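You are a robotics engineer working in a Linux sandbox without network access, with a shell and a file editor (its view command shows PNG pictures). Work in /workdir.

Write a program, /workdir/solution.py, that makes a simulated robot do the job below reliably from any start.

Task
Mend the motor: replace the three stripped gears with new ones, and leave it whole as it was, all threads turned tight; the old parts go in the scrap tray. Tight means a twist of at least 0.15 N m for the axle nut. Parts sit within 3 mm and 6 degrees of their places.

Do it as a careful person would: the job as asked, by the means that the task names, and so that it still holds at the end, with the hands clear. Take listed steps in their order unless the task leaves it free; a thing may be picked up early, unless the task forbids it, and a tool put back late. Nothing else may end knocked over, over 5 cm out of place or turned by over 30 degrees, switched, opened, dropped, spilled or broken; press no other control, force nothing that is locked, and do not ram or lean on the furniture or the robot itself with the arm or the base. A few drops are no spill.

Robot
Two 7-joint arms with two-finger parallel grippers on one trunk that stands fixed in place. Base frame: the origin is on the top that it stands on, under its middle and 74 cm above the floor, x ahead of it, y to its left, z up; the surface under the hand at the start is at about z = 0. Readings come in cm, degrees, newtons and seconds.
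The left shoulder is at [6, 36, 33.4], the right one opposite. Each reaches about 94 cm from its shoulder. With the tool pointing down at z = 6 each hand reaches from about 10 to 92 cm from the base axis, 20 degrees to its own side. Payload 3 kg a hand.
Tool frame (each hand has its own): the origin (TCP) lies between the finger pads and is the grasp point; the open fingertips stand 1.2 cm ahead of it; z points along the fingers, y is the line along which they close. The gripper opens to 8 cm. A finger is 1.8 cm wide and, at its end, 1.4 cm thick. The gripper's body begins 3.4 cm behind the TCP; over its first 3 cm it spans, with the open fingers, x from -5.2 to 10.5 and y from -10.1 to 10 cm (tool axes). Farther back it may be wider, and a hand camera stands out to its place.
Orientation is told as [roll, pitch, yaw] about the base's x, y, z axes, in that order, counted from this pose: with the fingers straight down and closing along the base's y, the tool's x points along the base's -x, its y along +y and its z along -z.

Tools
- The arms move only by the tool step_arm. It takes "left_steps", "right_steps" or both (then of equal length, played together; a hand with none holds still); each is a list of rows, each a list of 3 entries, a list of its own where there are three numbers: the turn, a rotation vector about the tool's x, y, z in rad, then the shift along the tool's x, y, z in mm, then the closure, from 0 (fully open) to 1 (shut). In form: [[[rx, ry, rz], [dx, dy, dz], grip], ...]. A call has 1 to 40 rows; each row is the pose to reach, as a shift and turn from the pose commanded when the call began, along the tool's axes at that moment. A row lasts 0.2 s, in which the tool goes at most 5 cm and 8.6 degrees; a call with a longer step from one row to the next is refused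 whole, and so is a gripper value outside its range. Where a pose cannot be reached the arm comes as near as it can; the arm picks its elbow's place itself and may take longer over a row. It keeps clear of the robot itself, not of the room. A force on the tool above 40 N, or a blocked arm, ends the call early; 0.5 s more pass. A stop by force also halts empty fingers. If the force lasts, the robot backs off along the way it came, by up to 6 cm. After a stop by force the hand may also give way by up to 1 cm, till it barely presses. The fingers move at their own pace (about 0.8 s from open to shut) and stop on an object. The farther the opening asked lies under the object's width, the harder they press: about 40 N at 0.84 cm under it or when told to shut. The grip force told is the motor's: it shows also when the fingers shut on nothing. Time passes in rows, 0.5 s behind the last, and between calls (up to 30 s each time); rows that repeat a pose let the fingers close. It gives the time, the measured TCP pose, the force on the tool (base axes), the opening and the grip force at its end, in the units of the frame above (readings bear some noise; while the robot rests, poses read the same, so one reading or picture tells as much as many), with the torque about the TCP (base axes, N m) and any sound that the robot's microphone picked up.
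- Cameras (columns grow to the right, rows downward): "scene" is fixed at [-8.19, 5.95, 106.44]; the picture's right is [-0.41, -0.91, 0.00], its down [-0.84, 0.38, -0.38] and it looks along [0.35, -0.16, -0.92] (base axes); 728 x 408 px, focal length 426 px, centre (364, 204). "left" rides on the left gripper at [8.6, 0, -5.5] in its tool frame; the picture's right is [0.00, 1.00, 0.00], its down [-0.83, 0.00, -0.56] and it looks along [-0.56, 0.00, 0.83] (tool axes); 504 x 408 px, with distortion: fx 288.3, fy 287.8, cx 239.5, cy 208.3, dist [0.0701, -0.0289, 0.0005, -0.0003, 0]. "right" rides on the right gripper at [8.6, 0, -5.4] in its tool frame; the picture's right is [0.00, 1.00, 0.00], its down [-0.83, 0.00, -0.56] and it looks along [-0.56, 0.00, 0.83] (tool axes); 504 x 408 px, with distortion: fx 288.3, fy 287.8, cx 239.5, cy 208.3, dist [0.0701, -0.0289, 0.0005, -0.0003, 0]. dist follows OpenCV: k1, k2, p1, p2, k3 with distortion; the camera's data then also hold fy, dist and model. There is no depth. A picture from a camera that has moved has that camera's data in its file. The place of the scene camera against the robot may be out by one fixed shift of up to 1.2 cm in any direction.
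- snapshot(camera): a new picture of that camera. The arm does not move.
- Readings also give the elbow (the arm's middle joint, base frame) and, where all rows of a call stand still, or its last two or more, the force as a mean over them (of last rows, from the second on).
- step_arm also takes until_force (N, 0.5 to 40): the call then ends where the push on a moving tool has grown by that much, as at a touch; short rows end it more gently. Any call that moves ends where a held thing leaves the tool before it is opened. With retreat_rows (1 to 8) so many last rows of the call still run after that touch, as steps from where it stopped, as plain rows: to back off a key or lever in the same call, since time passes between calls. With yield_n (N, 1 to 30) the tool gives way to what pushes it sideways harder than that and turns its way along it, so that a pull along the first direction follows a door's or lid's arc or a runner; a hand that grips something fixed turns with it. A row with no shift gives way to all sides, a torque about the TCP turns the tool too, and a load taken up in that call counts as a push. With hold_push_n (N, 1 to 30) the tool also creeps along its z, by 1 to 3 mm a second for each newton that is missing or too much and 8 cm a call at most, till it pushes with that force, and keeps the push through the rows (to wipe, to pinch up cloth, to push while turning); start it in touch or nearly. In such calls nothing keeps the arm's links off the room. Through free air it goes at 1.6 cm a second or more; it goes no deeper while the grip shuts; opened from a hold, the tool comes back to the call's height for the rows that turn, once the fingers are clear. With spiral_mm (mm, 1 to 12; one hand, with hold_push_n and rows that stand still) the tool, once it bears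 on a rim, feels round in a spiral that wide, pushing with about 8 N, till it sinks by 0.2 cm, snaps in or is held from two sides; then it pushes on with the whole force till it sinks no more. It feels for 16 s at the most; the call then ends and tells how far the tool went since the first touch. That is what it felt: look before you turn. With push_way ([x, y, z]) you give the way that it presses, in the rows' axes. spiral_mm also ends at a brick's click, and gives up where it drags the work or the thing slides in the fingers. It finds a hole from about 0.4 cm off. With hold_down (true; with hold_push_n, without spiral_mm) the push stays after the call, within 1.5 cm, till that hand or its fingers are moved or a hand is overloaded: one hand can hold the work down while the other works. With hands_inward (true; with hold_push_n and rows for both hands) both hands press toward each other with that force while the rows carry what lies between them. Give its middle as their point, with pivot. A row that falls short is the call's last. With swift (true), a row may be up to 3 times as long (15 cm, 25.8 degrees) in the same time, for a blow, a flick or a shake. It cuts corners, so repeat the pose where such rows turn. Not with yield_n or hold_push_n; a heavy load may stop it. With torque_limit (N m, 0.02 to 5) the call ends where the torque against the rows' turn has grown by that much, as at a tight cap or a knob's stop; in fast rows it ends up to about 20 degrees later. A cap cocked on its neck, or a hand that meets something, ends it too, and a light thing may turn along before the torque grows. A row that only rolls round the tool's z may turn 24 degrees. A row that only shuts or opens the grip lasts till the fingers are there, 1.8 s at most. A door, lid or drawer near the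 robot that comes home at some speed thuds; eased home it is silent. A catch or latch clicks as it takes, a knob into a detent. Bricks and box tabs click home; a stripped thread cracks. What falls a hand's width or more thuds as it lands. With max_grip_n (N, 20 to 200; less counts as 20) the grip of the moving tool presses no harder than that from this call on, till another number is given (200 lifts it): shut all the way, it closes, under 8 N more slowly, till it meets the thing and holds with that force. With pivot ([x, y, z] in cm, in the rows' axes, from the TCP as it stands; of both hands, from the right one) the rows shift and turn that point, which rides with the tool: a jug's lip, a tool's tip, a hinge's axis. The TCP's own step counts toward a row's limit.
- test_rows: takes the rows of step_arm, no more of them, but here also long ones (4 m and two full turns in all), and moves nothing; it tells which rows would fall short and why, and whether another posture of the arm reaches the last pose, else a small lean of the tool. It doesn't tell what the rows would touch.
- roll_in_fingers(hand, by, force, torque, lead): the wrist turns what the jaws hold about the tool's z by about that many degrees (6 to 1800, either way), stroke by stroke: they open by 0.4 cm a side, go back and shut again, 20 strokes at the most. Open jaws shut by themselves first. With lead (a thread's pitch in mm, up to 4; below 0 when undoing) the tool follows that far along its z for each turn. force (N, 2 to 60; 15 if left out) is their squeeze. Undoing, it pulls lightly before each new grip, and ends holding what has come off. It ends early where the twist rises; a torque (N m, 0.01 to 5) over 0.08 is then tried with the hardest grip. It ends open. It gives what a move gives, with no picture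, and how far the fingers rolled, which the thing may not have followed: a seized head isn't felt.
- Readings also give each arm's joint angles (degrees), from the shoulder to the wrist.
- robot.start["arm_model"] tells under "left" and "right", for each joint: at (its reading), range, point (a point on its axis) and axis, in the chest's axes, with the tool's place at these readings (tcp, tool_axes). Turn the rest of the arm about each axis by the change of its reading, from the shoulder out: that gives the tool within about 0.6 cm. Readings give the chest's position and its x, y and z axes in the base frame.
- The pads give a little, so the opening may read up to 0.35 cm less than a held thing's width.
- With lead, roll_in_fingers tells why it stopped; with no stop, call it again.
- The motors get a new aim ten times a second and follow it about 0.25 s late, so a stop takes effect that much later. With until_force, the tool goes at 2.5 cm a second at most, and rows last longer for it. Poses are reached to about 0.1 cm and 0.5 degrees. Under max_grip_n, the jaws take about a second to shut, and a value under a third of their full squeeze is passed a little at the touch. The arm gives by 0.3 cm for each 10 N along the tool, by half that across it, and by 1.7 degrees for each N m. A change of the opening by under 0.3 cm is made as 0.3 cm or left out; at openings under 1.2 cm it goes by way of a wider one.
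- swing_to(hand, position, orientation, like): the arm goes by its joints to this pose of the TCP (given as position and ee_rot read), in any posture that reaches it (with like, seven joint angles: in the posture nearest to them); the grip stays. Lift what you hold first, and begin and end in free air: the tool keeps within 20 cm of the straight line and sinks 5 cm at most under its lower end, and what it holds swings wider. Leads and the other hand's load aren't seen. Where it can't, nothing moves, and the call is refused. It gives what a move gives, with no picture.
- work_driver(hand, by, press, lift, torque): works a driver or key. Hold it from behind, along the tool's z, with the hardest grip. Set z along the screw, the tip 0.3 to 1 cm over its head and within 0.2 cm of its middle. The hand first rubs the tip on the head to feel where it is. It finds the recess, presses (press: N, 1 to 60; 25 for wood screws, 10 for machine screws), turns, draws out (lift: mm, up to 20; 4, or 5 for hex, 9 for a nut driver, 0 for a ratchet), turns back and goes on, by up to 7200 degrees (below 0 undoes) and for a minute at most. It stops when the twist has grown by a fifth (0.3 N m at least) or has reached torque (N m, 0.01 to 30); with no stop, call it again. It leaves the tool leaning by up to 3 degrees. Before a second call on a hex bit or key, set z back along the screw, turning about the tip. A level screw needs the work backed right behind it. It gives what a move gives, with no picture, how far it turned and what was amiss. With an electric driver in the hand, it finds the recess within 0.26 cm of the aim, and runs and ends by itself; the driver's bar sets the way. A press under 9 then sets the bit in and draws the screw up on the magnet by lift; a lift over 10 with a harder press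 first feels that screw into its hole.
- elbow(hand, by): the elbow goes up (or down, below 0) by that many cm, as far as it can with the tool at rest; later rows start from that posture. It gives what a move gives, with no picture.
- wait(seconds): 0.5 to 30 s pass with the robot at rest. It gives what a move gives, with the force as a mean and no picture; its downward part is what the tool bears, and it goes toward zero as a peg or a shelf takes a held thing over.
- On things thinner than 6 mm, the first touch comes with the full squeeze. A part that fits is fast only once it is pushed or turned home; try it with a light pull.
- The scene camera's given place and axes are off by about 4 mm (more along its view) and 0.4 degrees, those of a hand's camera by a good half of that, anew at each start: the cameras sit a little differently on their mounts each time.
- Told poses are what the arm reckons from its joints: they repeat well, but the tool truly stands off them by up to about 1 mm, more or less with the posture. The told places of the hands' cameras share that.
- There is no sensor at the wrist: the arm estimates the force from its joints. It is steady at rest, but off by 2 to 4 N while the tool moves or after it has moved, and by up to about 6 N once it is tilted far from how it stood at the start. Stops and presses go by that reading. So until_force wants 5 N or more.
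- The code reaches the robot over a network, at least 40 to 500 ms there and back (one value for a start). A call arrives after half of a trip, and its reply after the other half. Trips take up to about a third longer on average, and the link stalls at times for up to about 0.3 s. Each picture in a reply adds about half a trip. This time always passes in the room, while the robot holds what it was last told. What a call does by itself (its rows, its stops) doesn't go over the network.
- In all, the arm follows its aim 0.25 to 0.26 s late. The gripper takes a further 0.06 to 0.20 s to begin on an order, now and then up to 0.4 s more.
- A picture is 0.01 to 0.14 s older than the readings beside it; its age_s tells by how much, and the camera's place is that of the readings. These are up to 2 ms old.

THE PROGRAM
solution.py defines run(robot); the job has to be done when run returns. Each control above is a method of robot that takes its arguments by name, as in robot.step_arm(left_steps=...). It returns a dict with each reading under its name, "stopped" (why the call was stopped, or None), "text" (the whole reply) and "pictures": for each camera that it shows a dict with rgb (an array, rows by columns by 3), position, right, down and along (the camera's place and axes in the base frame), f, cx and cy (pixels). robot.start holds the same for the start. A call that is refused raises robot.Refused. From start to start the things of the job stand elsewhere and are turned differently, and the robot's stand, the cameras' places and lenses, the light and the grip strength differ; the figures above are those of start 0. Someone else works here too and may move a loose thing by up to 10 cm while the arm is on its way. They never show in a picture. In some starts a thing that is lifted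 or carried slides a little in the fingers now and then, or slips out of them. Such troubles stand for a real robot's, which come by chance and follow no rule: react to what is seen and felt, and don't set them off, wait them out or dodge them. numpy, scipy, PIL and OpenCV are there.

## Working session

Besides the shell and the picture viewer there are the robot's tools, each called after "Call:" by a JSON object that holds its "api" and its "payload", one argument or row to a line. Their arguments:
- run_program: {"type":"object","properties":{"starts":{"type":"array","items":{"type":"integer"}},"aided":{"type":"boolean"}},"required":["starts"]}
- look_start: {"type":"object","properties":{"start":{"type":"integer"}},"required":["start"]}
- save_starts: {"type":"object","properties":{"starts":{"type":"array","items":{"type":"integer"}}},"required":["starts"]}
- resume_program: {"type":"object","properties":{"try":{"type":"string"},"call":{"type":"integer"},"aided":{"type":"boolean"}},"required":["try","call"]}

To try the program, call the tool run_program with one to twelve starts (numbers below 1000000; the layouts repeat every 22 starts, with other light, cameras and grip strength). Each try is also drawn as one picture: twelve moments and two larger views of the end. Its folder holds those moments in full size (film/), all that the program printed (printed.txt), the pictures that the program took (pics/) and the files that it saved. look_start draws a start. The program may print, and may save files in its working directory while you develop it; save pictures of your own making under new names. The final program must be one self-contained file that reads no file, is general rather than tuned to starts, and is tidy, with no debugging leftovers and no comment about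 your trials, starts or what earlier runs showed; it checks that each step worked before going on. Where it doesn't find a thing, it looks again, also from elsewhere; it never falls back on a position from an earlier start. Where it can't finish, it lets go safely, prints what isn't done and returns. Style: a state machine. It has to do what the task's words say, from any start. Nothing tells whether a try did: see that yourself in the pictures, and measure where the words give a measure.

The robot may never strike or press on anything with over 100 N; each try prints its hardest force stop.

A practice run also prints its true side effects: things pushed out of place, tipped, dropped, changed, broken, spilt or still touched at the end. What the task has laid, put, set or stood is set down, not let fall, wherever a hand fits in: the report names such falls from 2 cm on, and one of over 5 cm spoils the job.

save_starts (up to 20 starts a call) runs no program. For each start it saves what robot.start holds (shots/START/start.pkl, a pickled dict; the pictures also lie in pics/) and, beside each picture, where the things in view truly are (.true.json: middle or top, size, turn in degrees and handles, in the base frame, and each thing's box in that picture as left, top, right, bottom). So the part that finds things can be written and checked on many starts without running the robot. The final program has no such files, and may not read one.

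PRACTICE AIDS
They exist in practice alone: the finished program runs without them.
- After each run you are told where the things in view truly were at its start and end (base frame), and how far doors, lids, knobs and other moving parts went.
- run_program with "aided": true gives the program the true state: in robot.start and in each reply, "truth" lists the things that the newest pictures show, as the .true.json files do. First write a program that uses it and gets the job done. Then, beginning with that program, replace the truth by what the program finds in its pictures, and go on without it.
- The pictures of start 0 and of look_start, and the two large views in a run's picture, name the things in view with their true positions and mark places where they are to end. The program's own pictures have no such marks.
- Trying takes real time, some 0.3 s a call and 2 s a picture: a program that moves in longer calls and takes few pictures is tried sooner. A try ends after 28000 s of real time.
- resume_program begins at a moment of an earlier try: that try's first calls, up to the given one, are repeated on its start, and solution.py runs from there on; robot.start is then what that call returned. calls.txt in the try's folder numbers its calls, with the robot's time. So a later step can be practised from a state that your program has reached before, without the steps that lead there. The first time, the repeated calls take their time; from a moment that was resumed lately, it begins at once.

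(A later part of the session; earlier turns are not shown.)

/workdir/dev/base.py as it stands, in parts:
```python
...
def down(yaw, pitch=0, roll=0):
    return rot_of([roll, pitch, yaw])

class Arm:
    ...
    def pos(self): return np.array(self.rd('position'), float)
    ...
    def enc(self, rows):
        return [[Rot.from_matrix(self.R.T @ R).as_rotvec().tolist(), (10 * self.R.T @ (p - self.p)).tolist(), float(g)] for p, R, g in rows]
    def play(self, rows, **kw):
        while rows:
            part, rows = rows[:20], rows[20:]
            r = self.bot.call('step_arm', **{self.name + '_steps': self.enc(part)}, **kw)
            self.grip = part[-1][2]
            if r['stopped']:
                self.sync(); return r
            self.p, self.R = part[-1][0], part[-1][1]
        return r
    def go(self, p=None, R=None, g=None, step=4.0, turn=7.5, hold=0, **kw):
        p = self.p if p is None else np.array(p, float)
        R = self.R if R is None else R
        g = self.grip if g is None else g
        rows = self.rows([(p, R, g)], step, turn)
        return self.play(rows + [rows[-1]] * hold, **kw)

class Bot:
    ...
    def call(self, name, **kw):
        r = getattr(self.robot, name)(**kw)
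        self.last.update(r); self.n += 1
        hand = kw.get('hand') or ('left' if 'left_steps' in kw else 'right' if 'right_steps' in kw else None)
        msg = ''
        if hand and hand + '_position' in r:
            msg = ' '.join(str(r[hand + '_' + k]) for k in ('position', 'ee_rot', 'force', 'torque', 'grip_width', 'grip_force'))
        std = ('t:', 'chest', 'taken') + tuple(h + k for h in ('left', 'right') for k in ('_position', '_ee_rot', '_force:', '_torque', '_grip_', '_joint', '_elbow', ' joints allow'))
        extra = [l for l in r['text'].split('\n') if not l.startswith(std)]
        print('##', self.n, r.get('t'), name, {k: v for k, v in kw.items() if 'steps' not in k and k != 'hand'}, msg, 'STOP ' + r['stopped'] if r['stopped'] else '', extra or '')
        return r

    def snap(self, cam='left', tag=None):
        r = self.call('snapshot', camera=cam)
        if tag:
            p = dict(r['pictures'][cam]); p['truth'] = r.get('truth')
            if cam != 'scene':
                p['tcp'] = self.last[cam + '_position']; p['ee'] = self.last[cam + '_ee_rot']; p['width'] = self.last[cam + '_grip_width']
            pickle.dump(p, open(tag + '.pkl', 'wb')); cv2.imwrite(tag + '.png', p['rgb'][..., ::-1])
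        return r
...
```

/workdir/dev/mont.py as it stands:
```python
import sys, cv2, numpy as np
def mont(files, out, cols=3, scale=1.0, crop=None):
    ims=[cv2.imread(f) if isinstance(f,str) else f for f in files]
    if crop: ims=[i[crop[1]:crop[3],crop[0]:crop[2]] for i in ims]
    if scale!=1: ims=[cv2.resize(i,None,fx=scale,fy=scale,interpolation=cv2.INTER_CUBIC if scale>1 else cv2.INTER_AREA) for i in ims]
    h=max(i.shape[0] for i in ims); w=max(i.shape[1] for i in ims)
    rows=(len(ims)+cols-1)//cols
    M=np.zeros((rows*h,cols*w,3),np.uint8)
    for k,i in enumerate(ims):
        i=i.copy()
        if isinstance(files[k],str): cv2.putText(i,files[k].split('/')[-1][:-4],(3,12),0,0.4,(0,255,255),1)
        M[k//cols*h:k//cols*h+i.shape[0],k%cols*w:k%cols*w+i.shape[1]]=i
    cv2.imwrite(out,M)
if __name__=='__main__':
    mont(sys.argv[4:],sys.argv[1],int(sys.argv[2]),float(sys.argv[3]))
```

View /workdir/v/a.png

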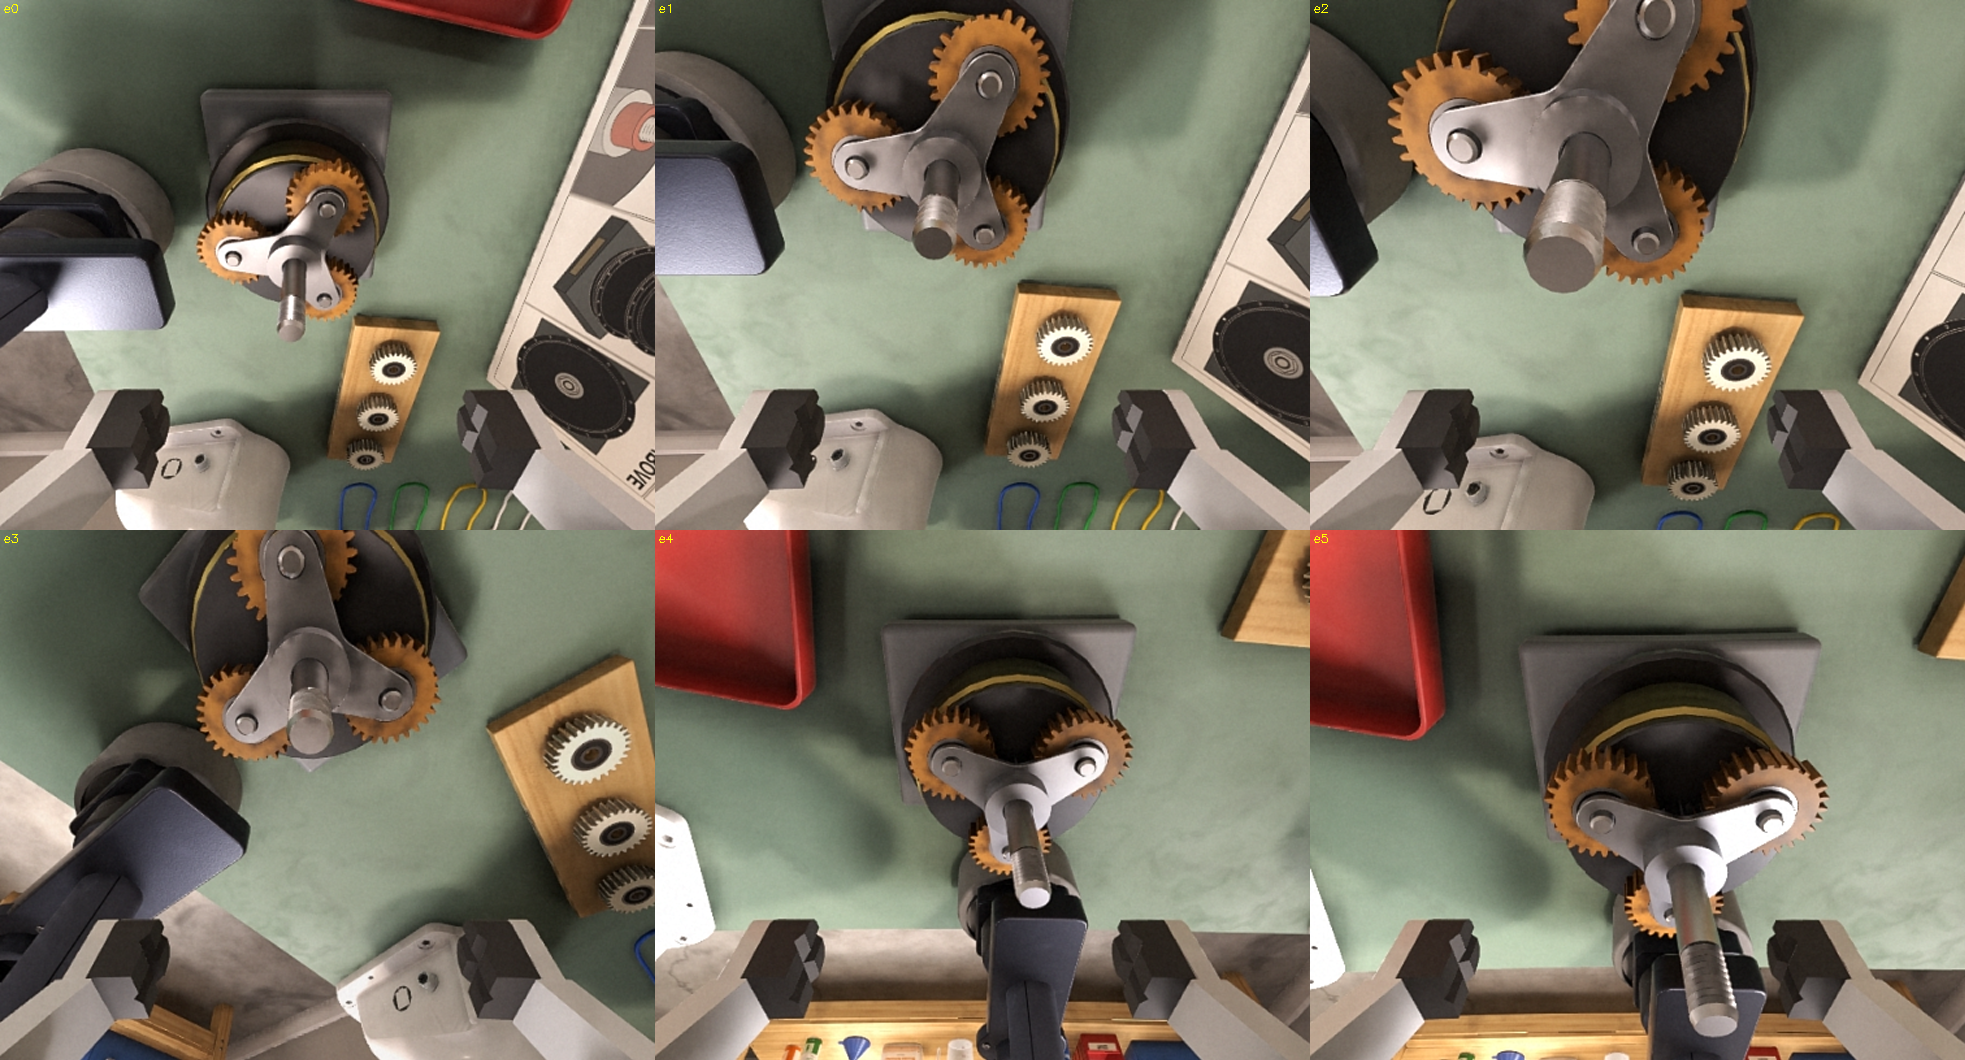

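```bash
cd /workdir && cat runs/008_start4/calls.txt | tail -2; sed -i "s/            if r\['stopped'\]:/            if r['stopped'] or 'out of reach' in r['text']:/" dev/base.py; cat > solution.py <<'EOF'
import sys; sys.path.insert(0,'/workdir/dev')
from base import *
def exact(L,p,R=None):
    L.go(p,R)
    for i in range(2):
        e=np.array(p)-L.pos()
        if np.linalg.norm(e)<0.03: break
        L.go(L.p+e); L.p=np.array(p,float)
def run(robot):
    b=Bot(robot); L=b.L; R=b.Rr
    c=np.array([15,2,0.])
    for d in (0,1.5,2.2,2.8,3.4,4.0,4.8,5.5):
        exact(L,c+[d,0,14.0],down(180))
        L.go(c+[d,0,10.9 if d<4.7 else 7.5],until_force=6,step=0.3)
        print('PROBE',d,L.pos())
        L.go(c+[d,0,14.0])
    L.go(c+[5,0,25]); 
    L.go([30,15,36],down(-90))
    L.go([45,10,40],down(0))
    R.go([45,-25,40],down(0))
    R.go([45,-15,40],down(90,-56)); b.snap('right','h0')
    L.go([45,10,40],down(-90)); b.snap('right','h1')
    L.go([45,10,40],down(-180)); b.snap('right','h2')
EOF
```

```text
91 315.2 s snapshot
92 316.3 s step_arm
```

Call:
{"api": "resume_program", "payload": {
  "try": "008_start4",
  "call": 92,
  "aided": true
}}

```text
start 4: the program ran to its end; ended at 391 s after 50 calls; force stops 3, the hardest at 40 N; side effects: none; picture: runs/009_start4/film.png
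truly, at the start (base frame, cm): planet gear middle [23.6, -14.4, 2.9], turned -95.0 degrees; planet gear middle [22.9, -21.8, 2.9], turned -64.0 degrees; planet gear middle [22.2, -29.3, 2.9], turned -33.0 degrees; hub shell middle [15.0, 2.0, 9.0], turned -90.0 degrees; axle nut middle [15.0, 2.0, 14.9], turned -90.0 degrees; mot scrap top [24.6, 22.5, 0.4], turned -101.0 degrees; hub motor leaflet middle [44.0, 2.0, 13.3], turned -90.0 degrees
truly, at the end (base frame, cm): planet gear middle [23.6, -14.4, 2.9], turned -95.0 degrees; planet gear middle [22.9, -21.8, 2.9], turned -64.0 degrees; planet gear middle [22.2, -29.3, 2.9], turned -33.0 degrees; retaining plate middle [14.1, 2.0, 10.3], turned -90.0 degrees; hub shell middle [54.2, 35.9, 4.0], turned -90.0 degrees; axle spacer middle [38.0, 33.9, 0.7], turned -90.0 degrees; axle nut middle [38.0, 40.0, 0.6], turned -91.0 degrees; stripped gear middle [11.6, 2.0, 8.9], turned -180.0 degrees; stripped gear middle [16.7, -0.9, 8.9], turned -60.0 degrees; stripped gear middle [16.7, 4.9, 8.9], turned 60.0 degrees; mot scrap top [24.6, 22.5, 0.4], turned -101.0 degrees; hub motor leaflet middle [44.0, 2.0, 13.3], turned -90.0 degrees
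ROBE 4.8 [19.78  1.93 11.41]
## 35 363.3 step_arm {} [19.77, 2.02, 13.96] [0.1, -0.2, 179.9] [-0.8, 1.9, -2.0] [-0.06, -0.05, 0.13] 7.99 0.1  ['stops so far: 2, the hardest at 40 N']
## 36 364.3 step_arm {} [20.47, 2.0, 14.01] [0.0, -0.3, 179.9] [0.4, -0.1, -1.9] [0.04, 0.13, 0.2] 7.99 0.2  ['stops so far: 2, the hardest at 40 N']
## 37 365.3 step_arm {} [20.55, 2.0, 13.99] [0.0, -0.2, 179.9] [1.3, 0.2, -1.8] [-0.04, 0.21, 0.17] 7.99 0.0  ['stops so far: 2, the hardest at 40 N']
## 38 366.2 step_arm {} [20.43, 2.01, 13.99] [0.0, -0.2, 179.9] [0.1, 0.1, -0.5] [-0.02, 0.02, 0.16] 7.99 0.2  ['stops so far: 2, the hardest at 40 N']
## 39 369.0 step_arm {'until_force': 6} [20.44, 1.98, 11.42] [0.0, -0.3, 179.9] [0.8, 0.1, -1.9] [0.11, 0.21, 0.01] 7.99 0.0 STOP stopped in row 11 (left hand): the force on the tool passed its limit at 40 N (the readings are from after the stop); the commanded pose is now the measured one ['stops so far: 3, the hardest at 40 N', 'stopped in row 11 (left hand): the force on the tool passed its limit at 40 N (the readings are from after the stop); the commanded pose is now the measured one']
PROBE 5.5 [20.44  1.98 11.42]
## 40 370.1 step_arm {} [20.55, 2.05, 14.01] [0.1, -0.2, 179.9] [0.1, 0.4, -2.1] [0.04, 0.21, 0.04] 7.99 0.2  ['stops so far: 3, the hardest at 40 N']
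## 41 371.5 step_arm {} [19.94, 2.03, 24.98] [0.1, -0.1, 179.9] [2.4, 1.7, -2.1] [-0.13, 0.44, 0.07] 7.99 0.0  ['stops so far: 3, the hardest at 40 N']
## 42 374.9 step_arm {} [30.02, 15.01, 35.98] [-0.2, -0.2, -89.7] [1.0, -0.2, -1.0] [0.15, 0.08, 0.14] 7.99 0.0  ['stops so far: 3, the hardest at 40 N']
## 43 378.0 step_arm {} [44.98, 9.94, 40.02] [0.3, 0.1, 0.2] [1.0, 1.3, 0.4] [0.02, 0.16, 0.03] 7.99 0.0  ['stops so far: 3, the hardest at 40 N']
## 44 379.8 step_arm {} [44.94, -24.99, 39.97] [-0.2, -0.2, 0.1] [0.0, 0.6, 1.7] [0.16, 0.0, 0.03] 7.99 0.0  ['stops so far: 3, the hardest at 40 N']
## 45 383.3 step_arm {} [44.93, -15.0, 40.0] [-0.8, -56.2, 90.5] [0.2, 0.6, 2.4] [-0.06, -0.27, -0.27] 7.99 0.1  ['stops so far: 3, the hardest at 40 N']
## 46 None snapshot {'camera': 'right'}   
## 47 387.0 step_arm {} [44.98, 9.98, 40.02] [0.2, 0.1, -90.0] [1.3, -0.1, -2.4] [0.07, 0.22, 0.02] 7.99 0.0  ['stops so far: 3, the hardest at 40 N']
## 48 None snapshot {'camera': 'right'}   
## 49 390.7 step_arm {} [44.97, 9.96, 40.03] [0.1, 0.2, 179.8] [0.1, 0.5, 0.7] [0.11, 0.24, -0.05] 7.99 0.1  ['stops so far: 3, the hardest at 40 N']
## 50 None snapshot {'camera': 'right'}
```

```bash
cd /workdir && grep -E "PROBE|until_force" runs/009_start4/printed.txt | cut -c1-250 ; cd runs/009_start4; python3 ../../dev/mont.py ../../v/a.png 3 1.3 h0.png h1.png h2.png
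```

```text
## 4 321.7 step_arm {'until_force': 6} [14.97, 1.96, 12.51] [0.1, -0.2, -179.9] [-0.4, 0.7, 1.6] [0.16, 0.11, 0.15] 7.99 0.1 STOP stopped in row 8 (left hand): the force on the tool passed its limit at 40 N (the readings are from after the stop); the
PROBE 0 [14.97  1.96 12.51]
## 9 328.4 step_arm {'until_force': 6} [16.47, 1.95, 12.56] [0.2, -0.2, -179.9] [1.0, 0.8, -2.1] [-0.03, 0.27, 0.16] 7.99 0.0 STOP stopped in row 8 (left hand): the force on the tool changed by as much as was asked; the commanded pose now lies on the
PROBE 1.5 [16.47  1.95 12.56]
## 14 334.7 step_arm {'until_force': 6} [17.24, 1.93, 12.28] [-0.2, 0.0, -179.9] [3.9, -1.3, -1.0] [0.13, 0.2, 0.08] 7.99 0.1 STOP stopped in row 8 (left hand): the force on the tool changed by as much as was asked; the commanded pose now lies on the
PROBE 2.2 [17.24  1.93 12.28]
## 19 341.6 step_arm {'until_force': 6} [17.89, 2.0, 11.45] [-0.1, 0.0, 180.0] [1.1, 2.3, -0.8] [-0.24, 0.23, 0.08] 7.99 0.2 STOP stopped in row 11 (left hand): the force on the tool changed by as much as was asked; the commanded pose now lies on the
PROBE 2.8 [17.89  2.   11.45]
## 24 348.7 step_arm {'until_force': 6} [18.31, 1.86, 11.43] [0.1, 0.2, 179.9] [-1.9, 5.3, 11.2] [-0.11, 0.5, -0.04] 7.99 0.0 STOP stopped in row 11 (left hand): the force on the tool changed by as much as was asked; the commanded pose now lies on th
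PROBE 3.4 [18.31  1.86 11.43]
## 29 355.6 step_arm {'until_force': 6} [18.94, 1.9, 11.43] [0.1, 0.1, 179.9] [1.4, -1.1, 0.1] [0.39, 0.37, 0.14] 7.99 0.0 STOP stopped in row 11 (left hand): the force on the tool changed by as much as was asked; the commanded pose now lies on the r
PROBE 4.0 [18.94  1.9  11.43]
## 34 362.3 step_arm {'until_force': 6} [19.78, 1.93, 11.41] [0.0, -0.3, 179.9] [1.3, 3.6, -2.6] [-0.3, 0.31, 0.22] 7.99 0.0 STOP stopped in row 11 (left hand): the force on the tool passed its limit at 40 N (the readings are from after the stop); th
PROBE 4.8 [19.78  1.93 11.41]
## 39 369.0 step_arm {'until_force': 6} [20.44, 1.98, 11.42] [0.0, -0.3, 179.9] [0.8, 0.1, -1.9] [0.11, 0.21, 0.01] 7.99 0.0 STOP stopped in row 11 (left hand): the force on the tool passed its limit at 40 N (the readings are from after the stop); th
PROBE 5.5 [20.44  1.98 11.42]
```

View /workdir/v/a.png

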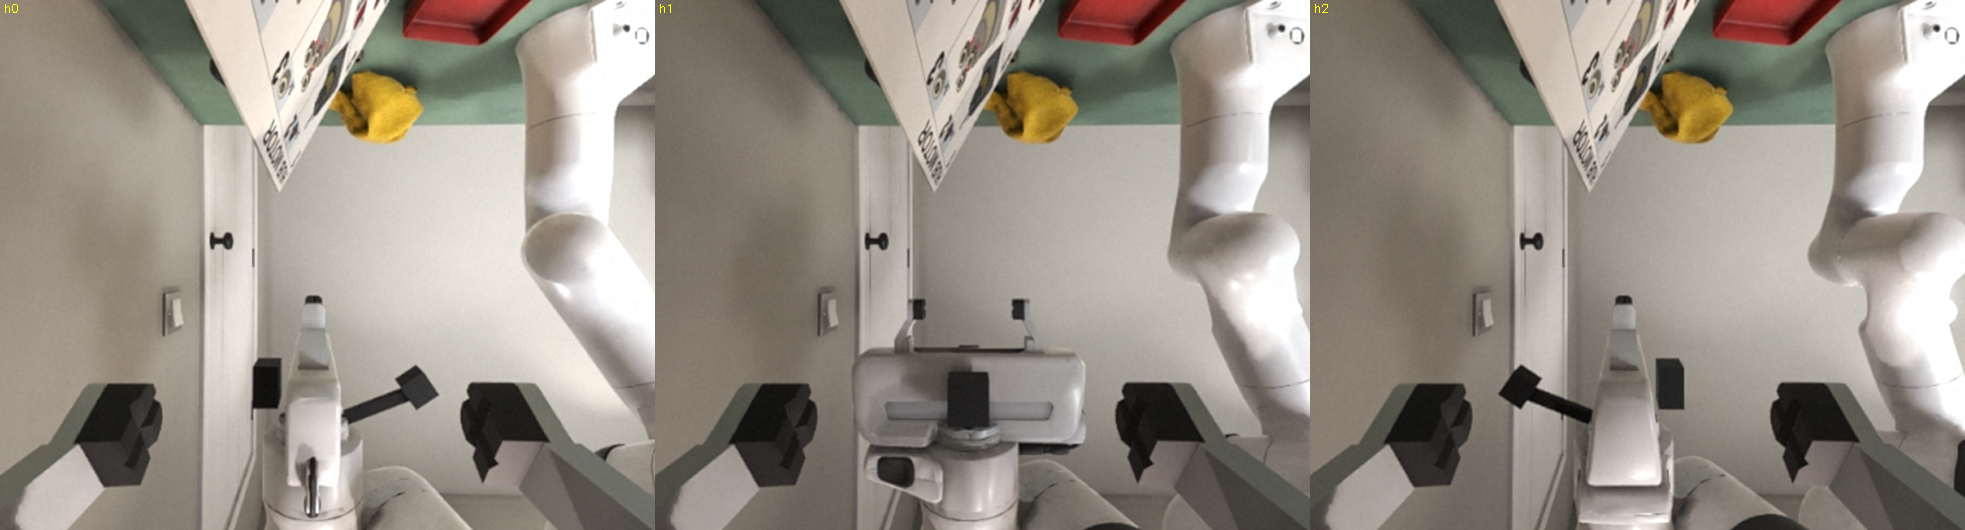

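```bash
cd /workdir && python3 - <<'EOF'
import cv2, numpy as np
a=cv2.imread('runs/008_start4/e1.png')[290:390,330:430]
b=cv2.imread('runs/009_start4/h1.png')[290:390,335:435]
c=cv2.imread('runs/009_start4/h2.png')[215:345,140:300]
d=cv2.imread('runs/009_start4/h1.png')[215:345,160:320]
g=lambda x:(255*(x/255.)**0.55).astype(np.uint8)
top=np.hstack([cv2.resize(g(x),None,fx=8,fy=8,interpolation=cv2.INTER_CUBIC) for x in (a,b)])
bot=np.hstack([cv2.resize(x,None,fx=5,fy=5,interpolation=cv2.INTER_CUBIC) for x in (c,d)])
cv2.imwrite('v/a.png',np.vstack([top,bot]))
EOF
```

```text
(no output)
```

View /workdir/v/a.png

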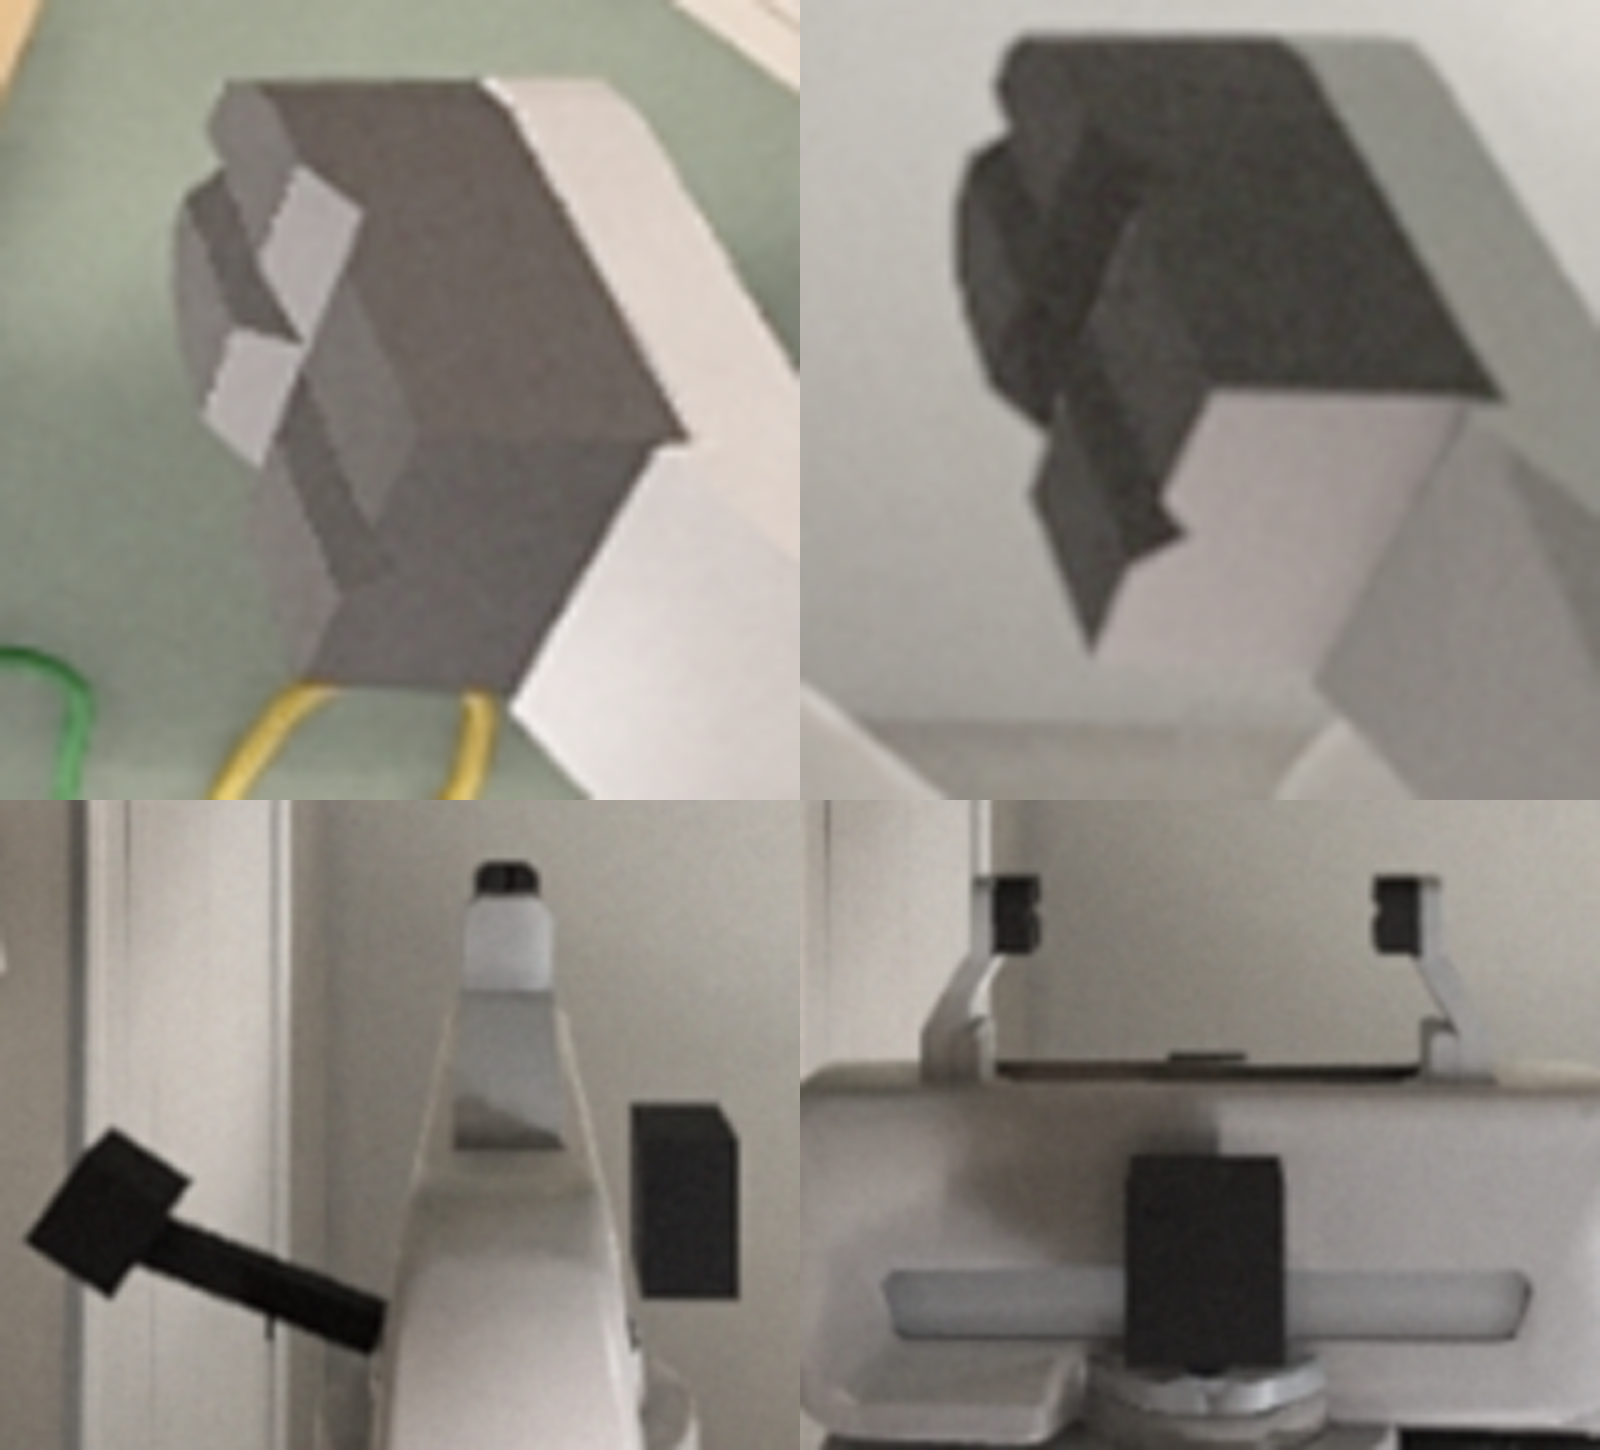

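```bash
cd /workdir && sed -i "s/for k in ('position', 'ee_rot', 'force', 'torque', 'grip_width', 'grip_force'))/for k in ('position', 'ee_rot', 'force', 'torque', 'grip_width', 'grip_force', 'joint angles'))/" dev/base.py; cat > solution.py <<'EOF'
import sys,time; sys.path.insert(0,'/workdir/dev')
from base import *
def test(b,A,pts):
    rows=A.rows([(np.array(p,float),R,0.25) for p,R in pts],step=100,turn=100)
    r=b.robot.test_rows(**{A.name+'_steps':A.enc(rows)})
    return r
def run(robot):
    b=Bot(robot); L=b.L; R=b.Rr
    L.go([35,20,36],down(-90)); L.go([40,30,36],down(-120))
    R.go([35,-25,30],down(60)); R.go([30,-20,25],down(120))
    t=time.time()
    r=test(b,R,[([24,-38,15],down(180)),([24,-38,3.6],down(180))]); print(r); print(time.time()-t)
    for p in ([22.3,-39.6],[27,-41],[21.5,-35.7],[22.4,-28.2],[18.9,-26.7],[20.8,-30.3],[23.2,-18],[23,-22]):
        for yaw in (0,45,90,135,180,225):
            r=test(b,R,[(p+[15],down(yaw)),(p+[3.6],down(yaw))])
            print('R',p,yaw,r['text'].replace('\n',' | '))
    R.go([35,-35,36],down(60)); R.go([30,-62,40],down(0))
    L.go([30,0,30],down(-120))
    for p in ([22.3,-39.6],[27,-41],[21.5,-35.7],[22.4,-28.2],[18.9,-26.7],[20.8,-30.3]):
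        for yaw in (0,-45,-90,-135,-180,-225):
            r=test(b,L,[(p+[15],down(yaw)),(p+[3.6],down(yaw))])
            print('L',p,yaw,r['text'].replace('\n',' | '))
EOF
```

```text
(no output)
```

Call:
{"api": "run_program", "payload": {
  "starts": [0],
  "aided": true
}}

```text
start 0: the program ran to its end; ended at 21 s after 92 calls; force stops 0; side effects: none; picture: runs/010_start0/film.png
truly, at the start (base frame, cm): planet gear middle [25.6, -20.7, 2.9], turned -96.0 degrees; planet gear middle [24.8, -28.2, 2.9], turned -65.0 degrees; planet gear middle [24.0, -35.6, 2.9], turned -34.0 degrees; hub shell middle [15.0, -8.0, 9.0], turned -90.0 degrees; axle nut middle [15.0, -8.0, 14.9], turned -90.0 degrees; mot scrap top [23.6, 16.8, 0.4], turned -75.0 degrees; hub motor leaflet middle [44.0, -8.0, 13.3], turned -90.0 degrees; white lead middle [45.9, -56.0, 0.3]; yellow lead middle [38.2, -57.6, 0.3]; green lead middle [30.3, -57.5, 0.3]; white plug middle [43.9, -65.6, 0.6], turned 0.0 degrees; white plug middle [47.9, -65.6, 0.6], turned 0.0 degrees; yellow plug middle [40.1, -67.1, 0.6], turned 0.0 degrees; yellow plug middle [36.1, -67.1, 0.6], turned 0.0 degrees; green plug middle [32.3, -67.1, 0.6], turned 0.0 degrees; blue lead middle [22.6, -57.6, 0.3]
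truly, at the end (base frame, cm): planet gear middle [25.6, -20.7, 2.9], turned -96.0 degrees; planet gear middle [24.8, -28.2, 2.9], turned -65.0 degrees; planet gear middle [24.0, -35.6, 2.9], turned -34.0 degrees; hub shell middle [15.0, -8.0, 9.0], turned -90.0 degrees; axle nut middle [15.0, -8.0, 14.9], turned -90.0 degrees; mot scrap top [23.6, 16.8, 0.4], turned -75.0 degrees; hub motor leaflet middle [44.0, -8.0, 13.3], turned -90.0 degrees; hub motor core middle [15.0, -8.0, 8.0], turned -90.0 degrees; scrap tray middle [23.6, 16.8, 1.5], turned -75.0 degrees; green plug middle [28.3, -67.1, 0.6], turned 0.0 degrees; green plug middle [32.3, -67.1, 0.6], turned 0.0 degrees; green lead middle [30.3, -57.5, 0.3]; blue plug middle [24.5, -67.1, 0.6], turned 0.0 degrees; yellow plug middle [36.1, -67.1, 0.6], turned 0.0 degrees; blue lead middle [22.6, -57.6, 0.3]; yellow lead middle [38.2, -57.6, 0.3]
it does with the tool turned by [-21.0, 21.0, 0.0] degrees about the base axes)
L [18.9, -26.7] 0 left hand would fall short: row 2, 3 (row 2: the arm would meet the other arm; short by 2.2 cm and 8.0 degrees; no clear posture reaches the last pose from here; it does with the tool turned by [-30.0, 0.0, 0.0] degrees about the base axes)
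L [18.9, -26.7] -45 left hand would fall short: row 1, 2 (row 1: the arm would meet the other arm; short by 8.1 cm and 19.0 degrees; no clear posture reaches the last pose from here)
L [18.9, -26.7] -90 left hand would fall short: row 1, 2 (row 1: the arm would meet the other arm; short by 2.3 cm and 2.0 degrees; no clear posture reaches the last pose from here; it does with the tool turned by [-30.0, 0.0, 0.0] degrees about the base axes)
L [18.9, -26.7] -135 left hand would fall short: row 1, 2 (row 1: the arm would meet the other arm; short by 2.3 cm and 1.0 degrees; another posture of the arm reaches the last pose)
L [18.9, -26.7] -180 left hand would fall short: row 1, 2 (row 1: the arm would meet the other arm; short by 2.2 cm and 4.0 degrees; no clear posture reaches the last pose from here; it does with the tool turned by [-15.0, 0.0, 0.0] degrees about the base axes)
L [18.9, -26.7] -225 left hand would fall short: row 2, 3 (row 2: the arm would meet the other arm; short by 5.2 cm and 17.0 degrees; no clear posture reaches the last pose from here)
L [20.8, -30.3] 0 left hand would fall short: row 2, 3 (row 2: the arm would meet the other arm; short by 4.2 cm and 15.0 degrees; no clear posture reaches the last pose from here)
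L [20.8, -30.3] -45 left hand would fall short: row 1, 2 (row 1: the arm would meet the other arm; short by 3.9 cm and 8.0 degrees; no clear posture reaches the last pose from here)
L [20.8, -30.3] -90 left hand would fall short: row 1, 2 (row 1: the arm would meet the other arm; short by 4.4 cm and 4.0 degrees; no clear posture reaches the last pose from here)
L [20.8, -30.3] -135 left hand would fall short: row 1 (row 1: the arm would meet the other arm; short by 3.3 cm and 1.0 degrees; another posture of the arm reaches the last pose)
L [20.8, -30.3] -180 left hand would fall short: row 1 (row 1: the arm would meet the other arm; short by 3.3 cm and 6.0 degrees; another posture of the arm reaches the last pose)
L [20.8, -30.3] -225 left hand would fall short: row 2, 3 (row 2: the arm would meet the other arm; short by 2.5 cm and 8.0 degrees; no clear posture reaches the last pose from here)
```

```bash
cd /workdir && sed -e 's/hand would fall short//; s/the arm would meet //g; s/ degrees//g; s/no clear posture reaches the last pose from here/NONE/; s/another posture of the arm reaches the last pose/OTHER/; s/it does with the tool turned by//; s/about the base axes//' runs/010_start0/printed.txt | cut -c1-210 | head -86
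```

```text
## 1 3.2 step_arm {} [34.95, 20.02, 35.94] [0.2, -0.4, -90.3] [0.5, 1.2, -0.1] [0.1, 0.15, 0.05] 8.0 0.0 [39.6, -41.9, -9.4, 152.1, -6.5, 69.1, -55.4]  
## 2 4.6 step_arm {} [39.99, 30.1, 35.96] [0.0, -0.3, -120.4] [-1.2, 0.5, -0.6] [-0.09, -0.16, 0.12] 8.0 0.1 [40.7, -42.7, -26.6, 149.3, -18.4, 71.2, -93.7]  
## 3 6.8 step_arm {} [34.99, -24.98, 30.0] [-0.1, 0.2, 60.1] [-0.8, -0.7, 0.0] [-0.15, -0.38, -0.09] 8.0 0.1 [13.5, -42.9, 7.4, 161.7, 5.5, 61.1, -43.9]  
## 4 9.2 step_arm {} [29.97, -20.05, 24.93] [0.0, 0.1, 120.0] [-1.3, -0.5, 1.2] [-0.04, -0.13, -0.05] 8.0 0.1 [32.0, -43.3, 1.9, 170.1, 1.5, 53.2, -87.4]  
{'stopped': None, 'text': "right : row 1, 2 (row 1: the robot's body; short by 14.8 cm and 41.0; OTHER)", 'right hand would fall short': "row 1, 2 (row 1: the robot's body; short by 14.8 cm and 41.0; another po
0.2508542537689209
R [22.3, -39.6] 0 right : row 1, 2, 3 (row 1: joint 2, 4 at its end (1 is at the shoulder); short by 4.1 cm and 20.0; NONE;  [21.0, 21.0, 0.0] )
R [22.3, -39.6] 45 right : row 1, 2 (row 1: joint 2, 4 at its end (1 is at the shoulder); short by 15.7 cm and 50.0; NONE;  [-21.0, 21.0, 0.0] )
R [22.3, -39.6] 90 right : row 1, 2 (row 1: joint 2, 4 at its end (1 is at the shoulder); short by 15.8 cm and 20.0; NONE)
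R [22.3, -39.6] 135 right : row 1, 2 (row 1: joint 2, 4 at its end (1 is at the shoulder); short by 15.8 cm and 10.0; OTHER)
R [22.3, -39.6] 180 right : row 1, 2 (row 1: the robot's body; short by 16.6 cm and 43.0; OTHER)
R [22.3, -39.6] 225 right : row 1, 2, 3 (row 1: the robot's body; short by 5.0 cm and 23.0; NONE;  [21.0, 21.0, 0.0] )
R [27, -41] 0 right : row 1, 2, 3 (row 1: the robot's body; short by 2.8 cm and 15.0; OTHER)
R [27, -41] 45 right : row 1, 2 (row 1: the robot's body; short by 14.5 cm and 47.0; OTHER)
R [27, -41] 90 right : row 1, 2 (row 1: the robot's body; short by 14.5 cm and 19.0; OTHER)
R [27, -41] 135 right : row 1, 2 (row 1: the robot's body; short by 15.5 cm and 10.0; OTHER)
R [27, -41] 180 right : row 1, 2 (row 1: the robot's body; short by 15.5 cm and 39.0; OTHER)
R [27, -41] 225 right : row 1, 2, 3 (row 1: the robot's body; short by 3.8 cm and 17.0; OTHER)
R [21.5, -35.7] 0 right : row 1, 2, 3 (row 1: joint 2, 4 at its end (1 is at the shoulder); short by 3.4 cm and 19.0; NONE)
R [21.5, -35.7] 45 right : row 1, 2 (row 1: joint 2, 4 at its end (1 is at the shoulder); short by 13.6 cm and 50.0; NONE;  [-11.0, 11.0, 0.0] )
R [21.5, -35.7] 90 right : row 1, 2 (row 1: joint 2, 4 at its end (1 is at the shoulder); short by 13.5 cm and 20.0; NONE)
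R [21.5, -35.7] 135 right : row 1, 2 (row 1: joint 2, 4 at its end (1 is at the shoulder); short by 13.5 cm and 10.0; NONE;  [0.0, 15.0, 0.0] )
R [21.5, -35.7] 180 right : row 1, 2 (row 1: the robot's body; short by 14.4 cm and 42.0; OTHER)
R [21.5, -35.7] 225 right : row 1, 2, 3 (row 1: the robot's body; short by 4.2 cm and 22.0; NONE;  [-11.0, 11.0, 0.0] )
R [22.4, -28.2] 0 right : row 1, 2, 3 (row 1: joint 2, 4 at its end (1 is at the shoulder); short by 0.9 cm and 6.0; NONE;  [-11.0, 11.0, 0.0] )
R [22.4, -28.2] 45 right : row 1, 2 (row 1: joint 2, 4 at its end (1 is at the shoulder); short by 8.5 cm and 41.0; NONE;  [-21.0, 21.0, 0.0] )
R [22.4, -28.2] 90 right : row 1, 2 (row 1: joint 2, 4 at its end (1 is at the shoulder); short by 8.5 cm and 17.0; NONE;  [-30.0, 0.0, 0.0] )
R [22.4, -28.2] 135 right : row 1, 2 (row 1: joint 2, 4 at its end (1 is at the shoulder); short by 8.5 cm and 8.0; NONE;  [-21.0, 21.0, 0.0] )
R [22.4, -28.2] 180 right : row 1, 2 (row 1: joint 2, 4 at its end (1 is at the shoulder); short by 8.5 cm and 34.0; OTHER)
R [22.4, -28.2] 225 right : row 1, 2, 3 (row 1: joint 2, 4 at its end (1 is at the shoulder); short by 1.0 cm and 6.0; OTHER)
R [18.9, -26.7] 0 right : row 1, 2, 3 (row 1: joint 2, 4 at its end (1 is at the shoulder); short by 2.0 cm and 14.0; NONE;  [0.0, 30.0, 0.0] )
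R [18.9, -26.7] 45 right : row 1, 2 (row 1: joint 2, 4 at its end (1 is at the shoulder); short by 10.2 cm and 47.0; NONE)
R [18.9, -26.7] 90 right : row 1, 2 (row 1: joint 2, 4 at its end (1 is at the shoulder); short by 10.2 cm and 19.0; NONE;  [-21.0, 21.0, 0.0] )
R [18.9, -26.7] 135 right : row 1, 2 (row 1: joint 2, 4 at its end (1 is at the shoulder); short by 10.2 cm and 10.0; NONE)
R [18.9, -26.7] 180 right : row 1, 2 (row 1: joint 2, 4 at its end (1 is at the shoulder); short by 10.2 cm and 37.0; OTHER)
R [18.9, -26.7] 225 right : row 1, 2, 3 (row 1: joint 2, 4 at its end (1 is at the shoulder); short by 2.0 cm and 12.0; OTHER)
R [20.8, -30.3] 0 right : row 1, 2, 3 (row 1: joint 2, 4 at its end (1 is at the shoulder); short by 2.2 cm and 15.0; NONE)
R [20.8, -30.3] 45 right : row 1, 2 (row 1: joint 2, 4 at its end (1 is at the shoulder); short by 10.7 cm and 47.0; NONE;  [0.0, 30.0, 0.0] )
R [20.8, -30.3] 90 right : row 1, 2 (row 1: joint 2, 4 at its end (1 is at the shoulder); short by 10.7 cm and 19.0; NONE)
R [20.8, -30.3] 135 right : row 1, 2 (row 1: joint 2, 4 at its end (1 is at the shoulder); short by 10.7 cm and 10.0; NONE)
R [20.8, -30.3] 180 right : row 1, 2 (row 1: joint 2, 4 at its end (1 is at the shoulder); short by 10.7 cm and 37.0; OTHER)
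R [20.8, -30.3] 225 right : row 1, 2, 3 (row 1: the robot's body; short by 3.0 cm and 18.0; OTHER)
R [23.2, -18] 0 right : row 2, 3 (row 2: joint 2, 4 at its end (1 is at the shoulder); short by 1.6 cm and 15.0; OTHER)
R [23.2, -18] 45 right : row 1, 2 (row 1: joint 2, 4 at its end (1 is at the shoulder); short by 1.5 cm and 8.0; OTHER)
R [23.2, -18] 90 right : row 1, 2 (row 1: joint 2, 4 at its end (1 is at the shoulder); short by 1.8 cm and 4.0; OTHER)
R [23.2, -18] 135 right : row 1, 2 (row 1: joint 2, 4 at its end (1 is at the shoulder); short by 2.0 cm and 2.0; OTHER)
R [23.2, -18] 180 right : row 1, 2 (row 1: joint 2, 4 at its end (1 is at the shoulder); short by 1.7 cm and 8.0; OTHER)
R [23.2, -18] 225 right : row 2, 3 (row 2: joint 4, 7 at its end (1 is at the shoulder); short by 2.5 cm and 21.0; OTHER)
R [23, -22] 0 right : row 2, 3 (row 2: joint 2, 4 at its end (1 is at the shoulder); short by 4.9 cm and 46.0; OTHER)
R [23, -22] 45 right : row 1, 2 (row 1: joint 2, 4 at its end (1 is at the shoulder); short by 5.0 cm and 30.0; OTHER)
R [23, -22] 90 right : row 1, 2 (row 1: joint 2, 4 at its end (1 is at the shoulder); short by 5.0 cm and 12.0; OTHER)
R [23, -22] 135 right : row 1, 2 (row 1: joint 2, 4 at its end (1 is at the shoulder); short by 5.0 cm and 6.0; OTHER)
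R [23, -22] 180 right : row 1, 2 (row 1: joint 2, 4 at its end (1 is at the shoulder); short by 4.9 cm and 23.0; OTHER)
R [23, -22] 225 right : row 2, 3 (row 2: joint 2, 4 at its end (1 is at the shoulder); short by 5.0 cm and 42.0; OTHER)
## 5 14.4 step_arm {} [35.01, -35.08, 36.02] [0.2, 0.1, 59.9] [-1.0, 0.8, -0.9] [-0.42, -0.1, 0.25] 8.0 0.0 [4.4, -49.9, -2.2, 156.8, -1.7, 73.3, -56.4]  
## 6 16.8 step_arm {} [29.91, -62.03, 39.93] [0.0, 0.0, 0.0] [-0.9, 0.3, -0.2] [-0.3, -0.13, 0.04] 8.0 0.0 [-25.6, -39.4, -17.7, 143.4, -11.6, 75.0, -36.4]  
## 7 19.3 step_arm {} [29.92, -0.02, 29.96] [0.0, 0.0, -120.1] [0.3, -0.1, -0.5] [0.1, 0.26, -0.01] 8.0 0.0 [58.7, -17.6, -2.2, 142.7, -0.8, 54.9, -63.1]  
L [22.3, -39.6] 0 left : row 2, 3 (row 2: the other arm; short by 11.1 cm and 31.0; NONE)
L [22.3, -39.6] -45 left : row 1, 2 (row 1: the other arm; short by 10.8 cm and 19.0; NONE;  [-21.0, 21.0, 0.0] )
L [22.3, -39.6] -90 left : row 1, 2 (row 1: the other arm; short by 10.8 cm and 8.0; NONE)
L [22.3, -39.6] -135 left : row 1, 2 (row 1: the other arm; short by 10.8 cm and 3.0; NONE;  [-21.0, 21.0, 0.0] )
L [22.3, -39.6] -180 left : row 1, 2 (row 1: the other arm; short by 10.8 cm and 15.0; NONE;  [-15.0, 0.0, 0.0] )
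L [22.3, -39.6] -225 left : row 2, 3 (row 2: the other arm; short by 10.1 cm and 24.0; OTHER)
L [27, -41] 0 left : row 2, 3 (row 2: the other arm; short by 9.1 cm and 25.0; OTHER)
L [27, -41] -45 left : row 1, 2 (row 1: the other arm; short by 9.7 cm and 16.0; OTHER)
L [27, -41] -90 left : row 1, 2 (row 1: the other arm; short by 9.7 cm and 6.0; OTHER)
L [27, -41] -135 left : row 1, 2 (row 1: the other arm; short by 8.4 cm and 3.0; OTHER)
L [27, -41] -180 left : row 1, 2 (row 1: the other arm; short by 8.4 cm and 12.0; OTHER)
L [27, -41] -225 left : row 2, 3 (row 2: the other arm; short by 7.2 cm and 17.0; OTHER)
L [21.5, -35.7] 0 left : row 2, 3 (row 2: the other arm; short by 8.5 cm and 26.0; NONE)
L [21.5, -35.7] -45 left : row 1, 2 (row 1: the other arm; short by 8.7 cm and 16.0; NONE;  [-21.0, 21.0, 0.0] )
L [21.5, -35.7] -90 left : row 1, 2 (row 1: the other arm; short by 9.9 cm and 8.0; NONE)
L [21.5, -35.7] -135 left : row 1, 2 (row 1: the other arm; short by 8.7 cm and 3.0; NONE;  [-11.0, 11.0, 0.0] )
L [21.5, -35.7] -180 left : row 1, 2 (row 1: the other arm; short by 7.4 cm and 12.0; OTHER)
L [21.5, -35.7] -225 left : row 2, 3 (row 2: the other arm; short by 7.6 cm and 20.0; NONE;  [0.0, 15.0, 0.0] )
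L [22.4, -28.2] 0 left : row 2, 3 (row 2: the other arm; short by 1.6 cm and 6.0; NONE;  [-11.0, 11.0, 0.0] )
L [22.4, -28.2] -45 left : row 1, 2 (row 1: the other arm; short by 1.2 cm and 3.0; NONE;  [-21.0, 21.0, 0.0] )
L [22.4, -28.2] -90 left : row 1, 2 (row 1: the other arm; short by 1.2 cm and 1.0; NONE;  [-11.0, 11.0, 0.0] )
L [22.4, -28.2] -135 left : row 1 (row 1: the other arm; short by 1.2 cm and 1.0; OTHER)
L [22.4, -28.2] -180 every row is in reach
L [22.4, -28.2] -225 left : row 3 (row 3: the robot's body; short by 8.3 cm and 0.0; NONE;  [-21.0, 21.0, 0.0] )
L [18.9, -26.7] 0 left : row 2, 3 (row 2: the other arm; short by 2.2 cm and 8.0; NONE;  [-30.0, 0.0, 0.0] )
L [18.9, -26.7] -45 left : row 1, 2 (row 1: the other arm; short by 8.1 cm and 19.0; NONE)
L [18.9, -26.7] -90 left : row 1, 2 (row 1: the other arm; short by 2.3 cm and 2.0; NONE;  [-30.0, 0.0, 0.0] )
L [18.9, -26.7] -135 left : row 1, 2 (row 1: the other arm; short by 2.3 cm and 1.0; OTHER)
L [18.9, -26.7] -180 left : row 1, 2 (row 1: the other arm; short by 2.2 cm and 4.0; NONE;  [-15.0, 0.0, 0.0] )
```

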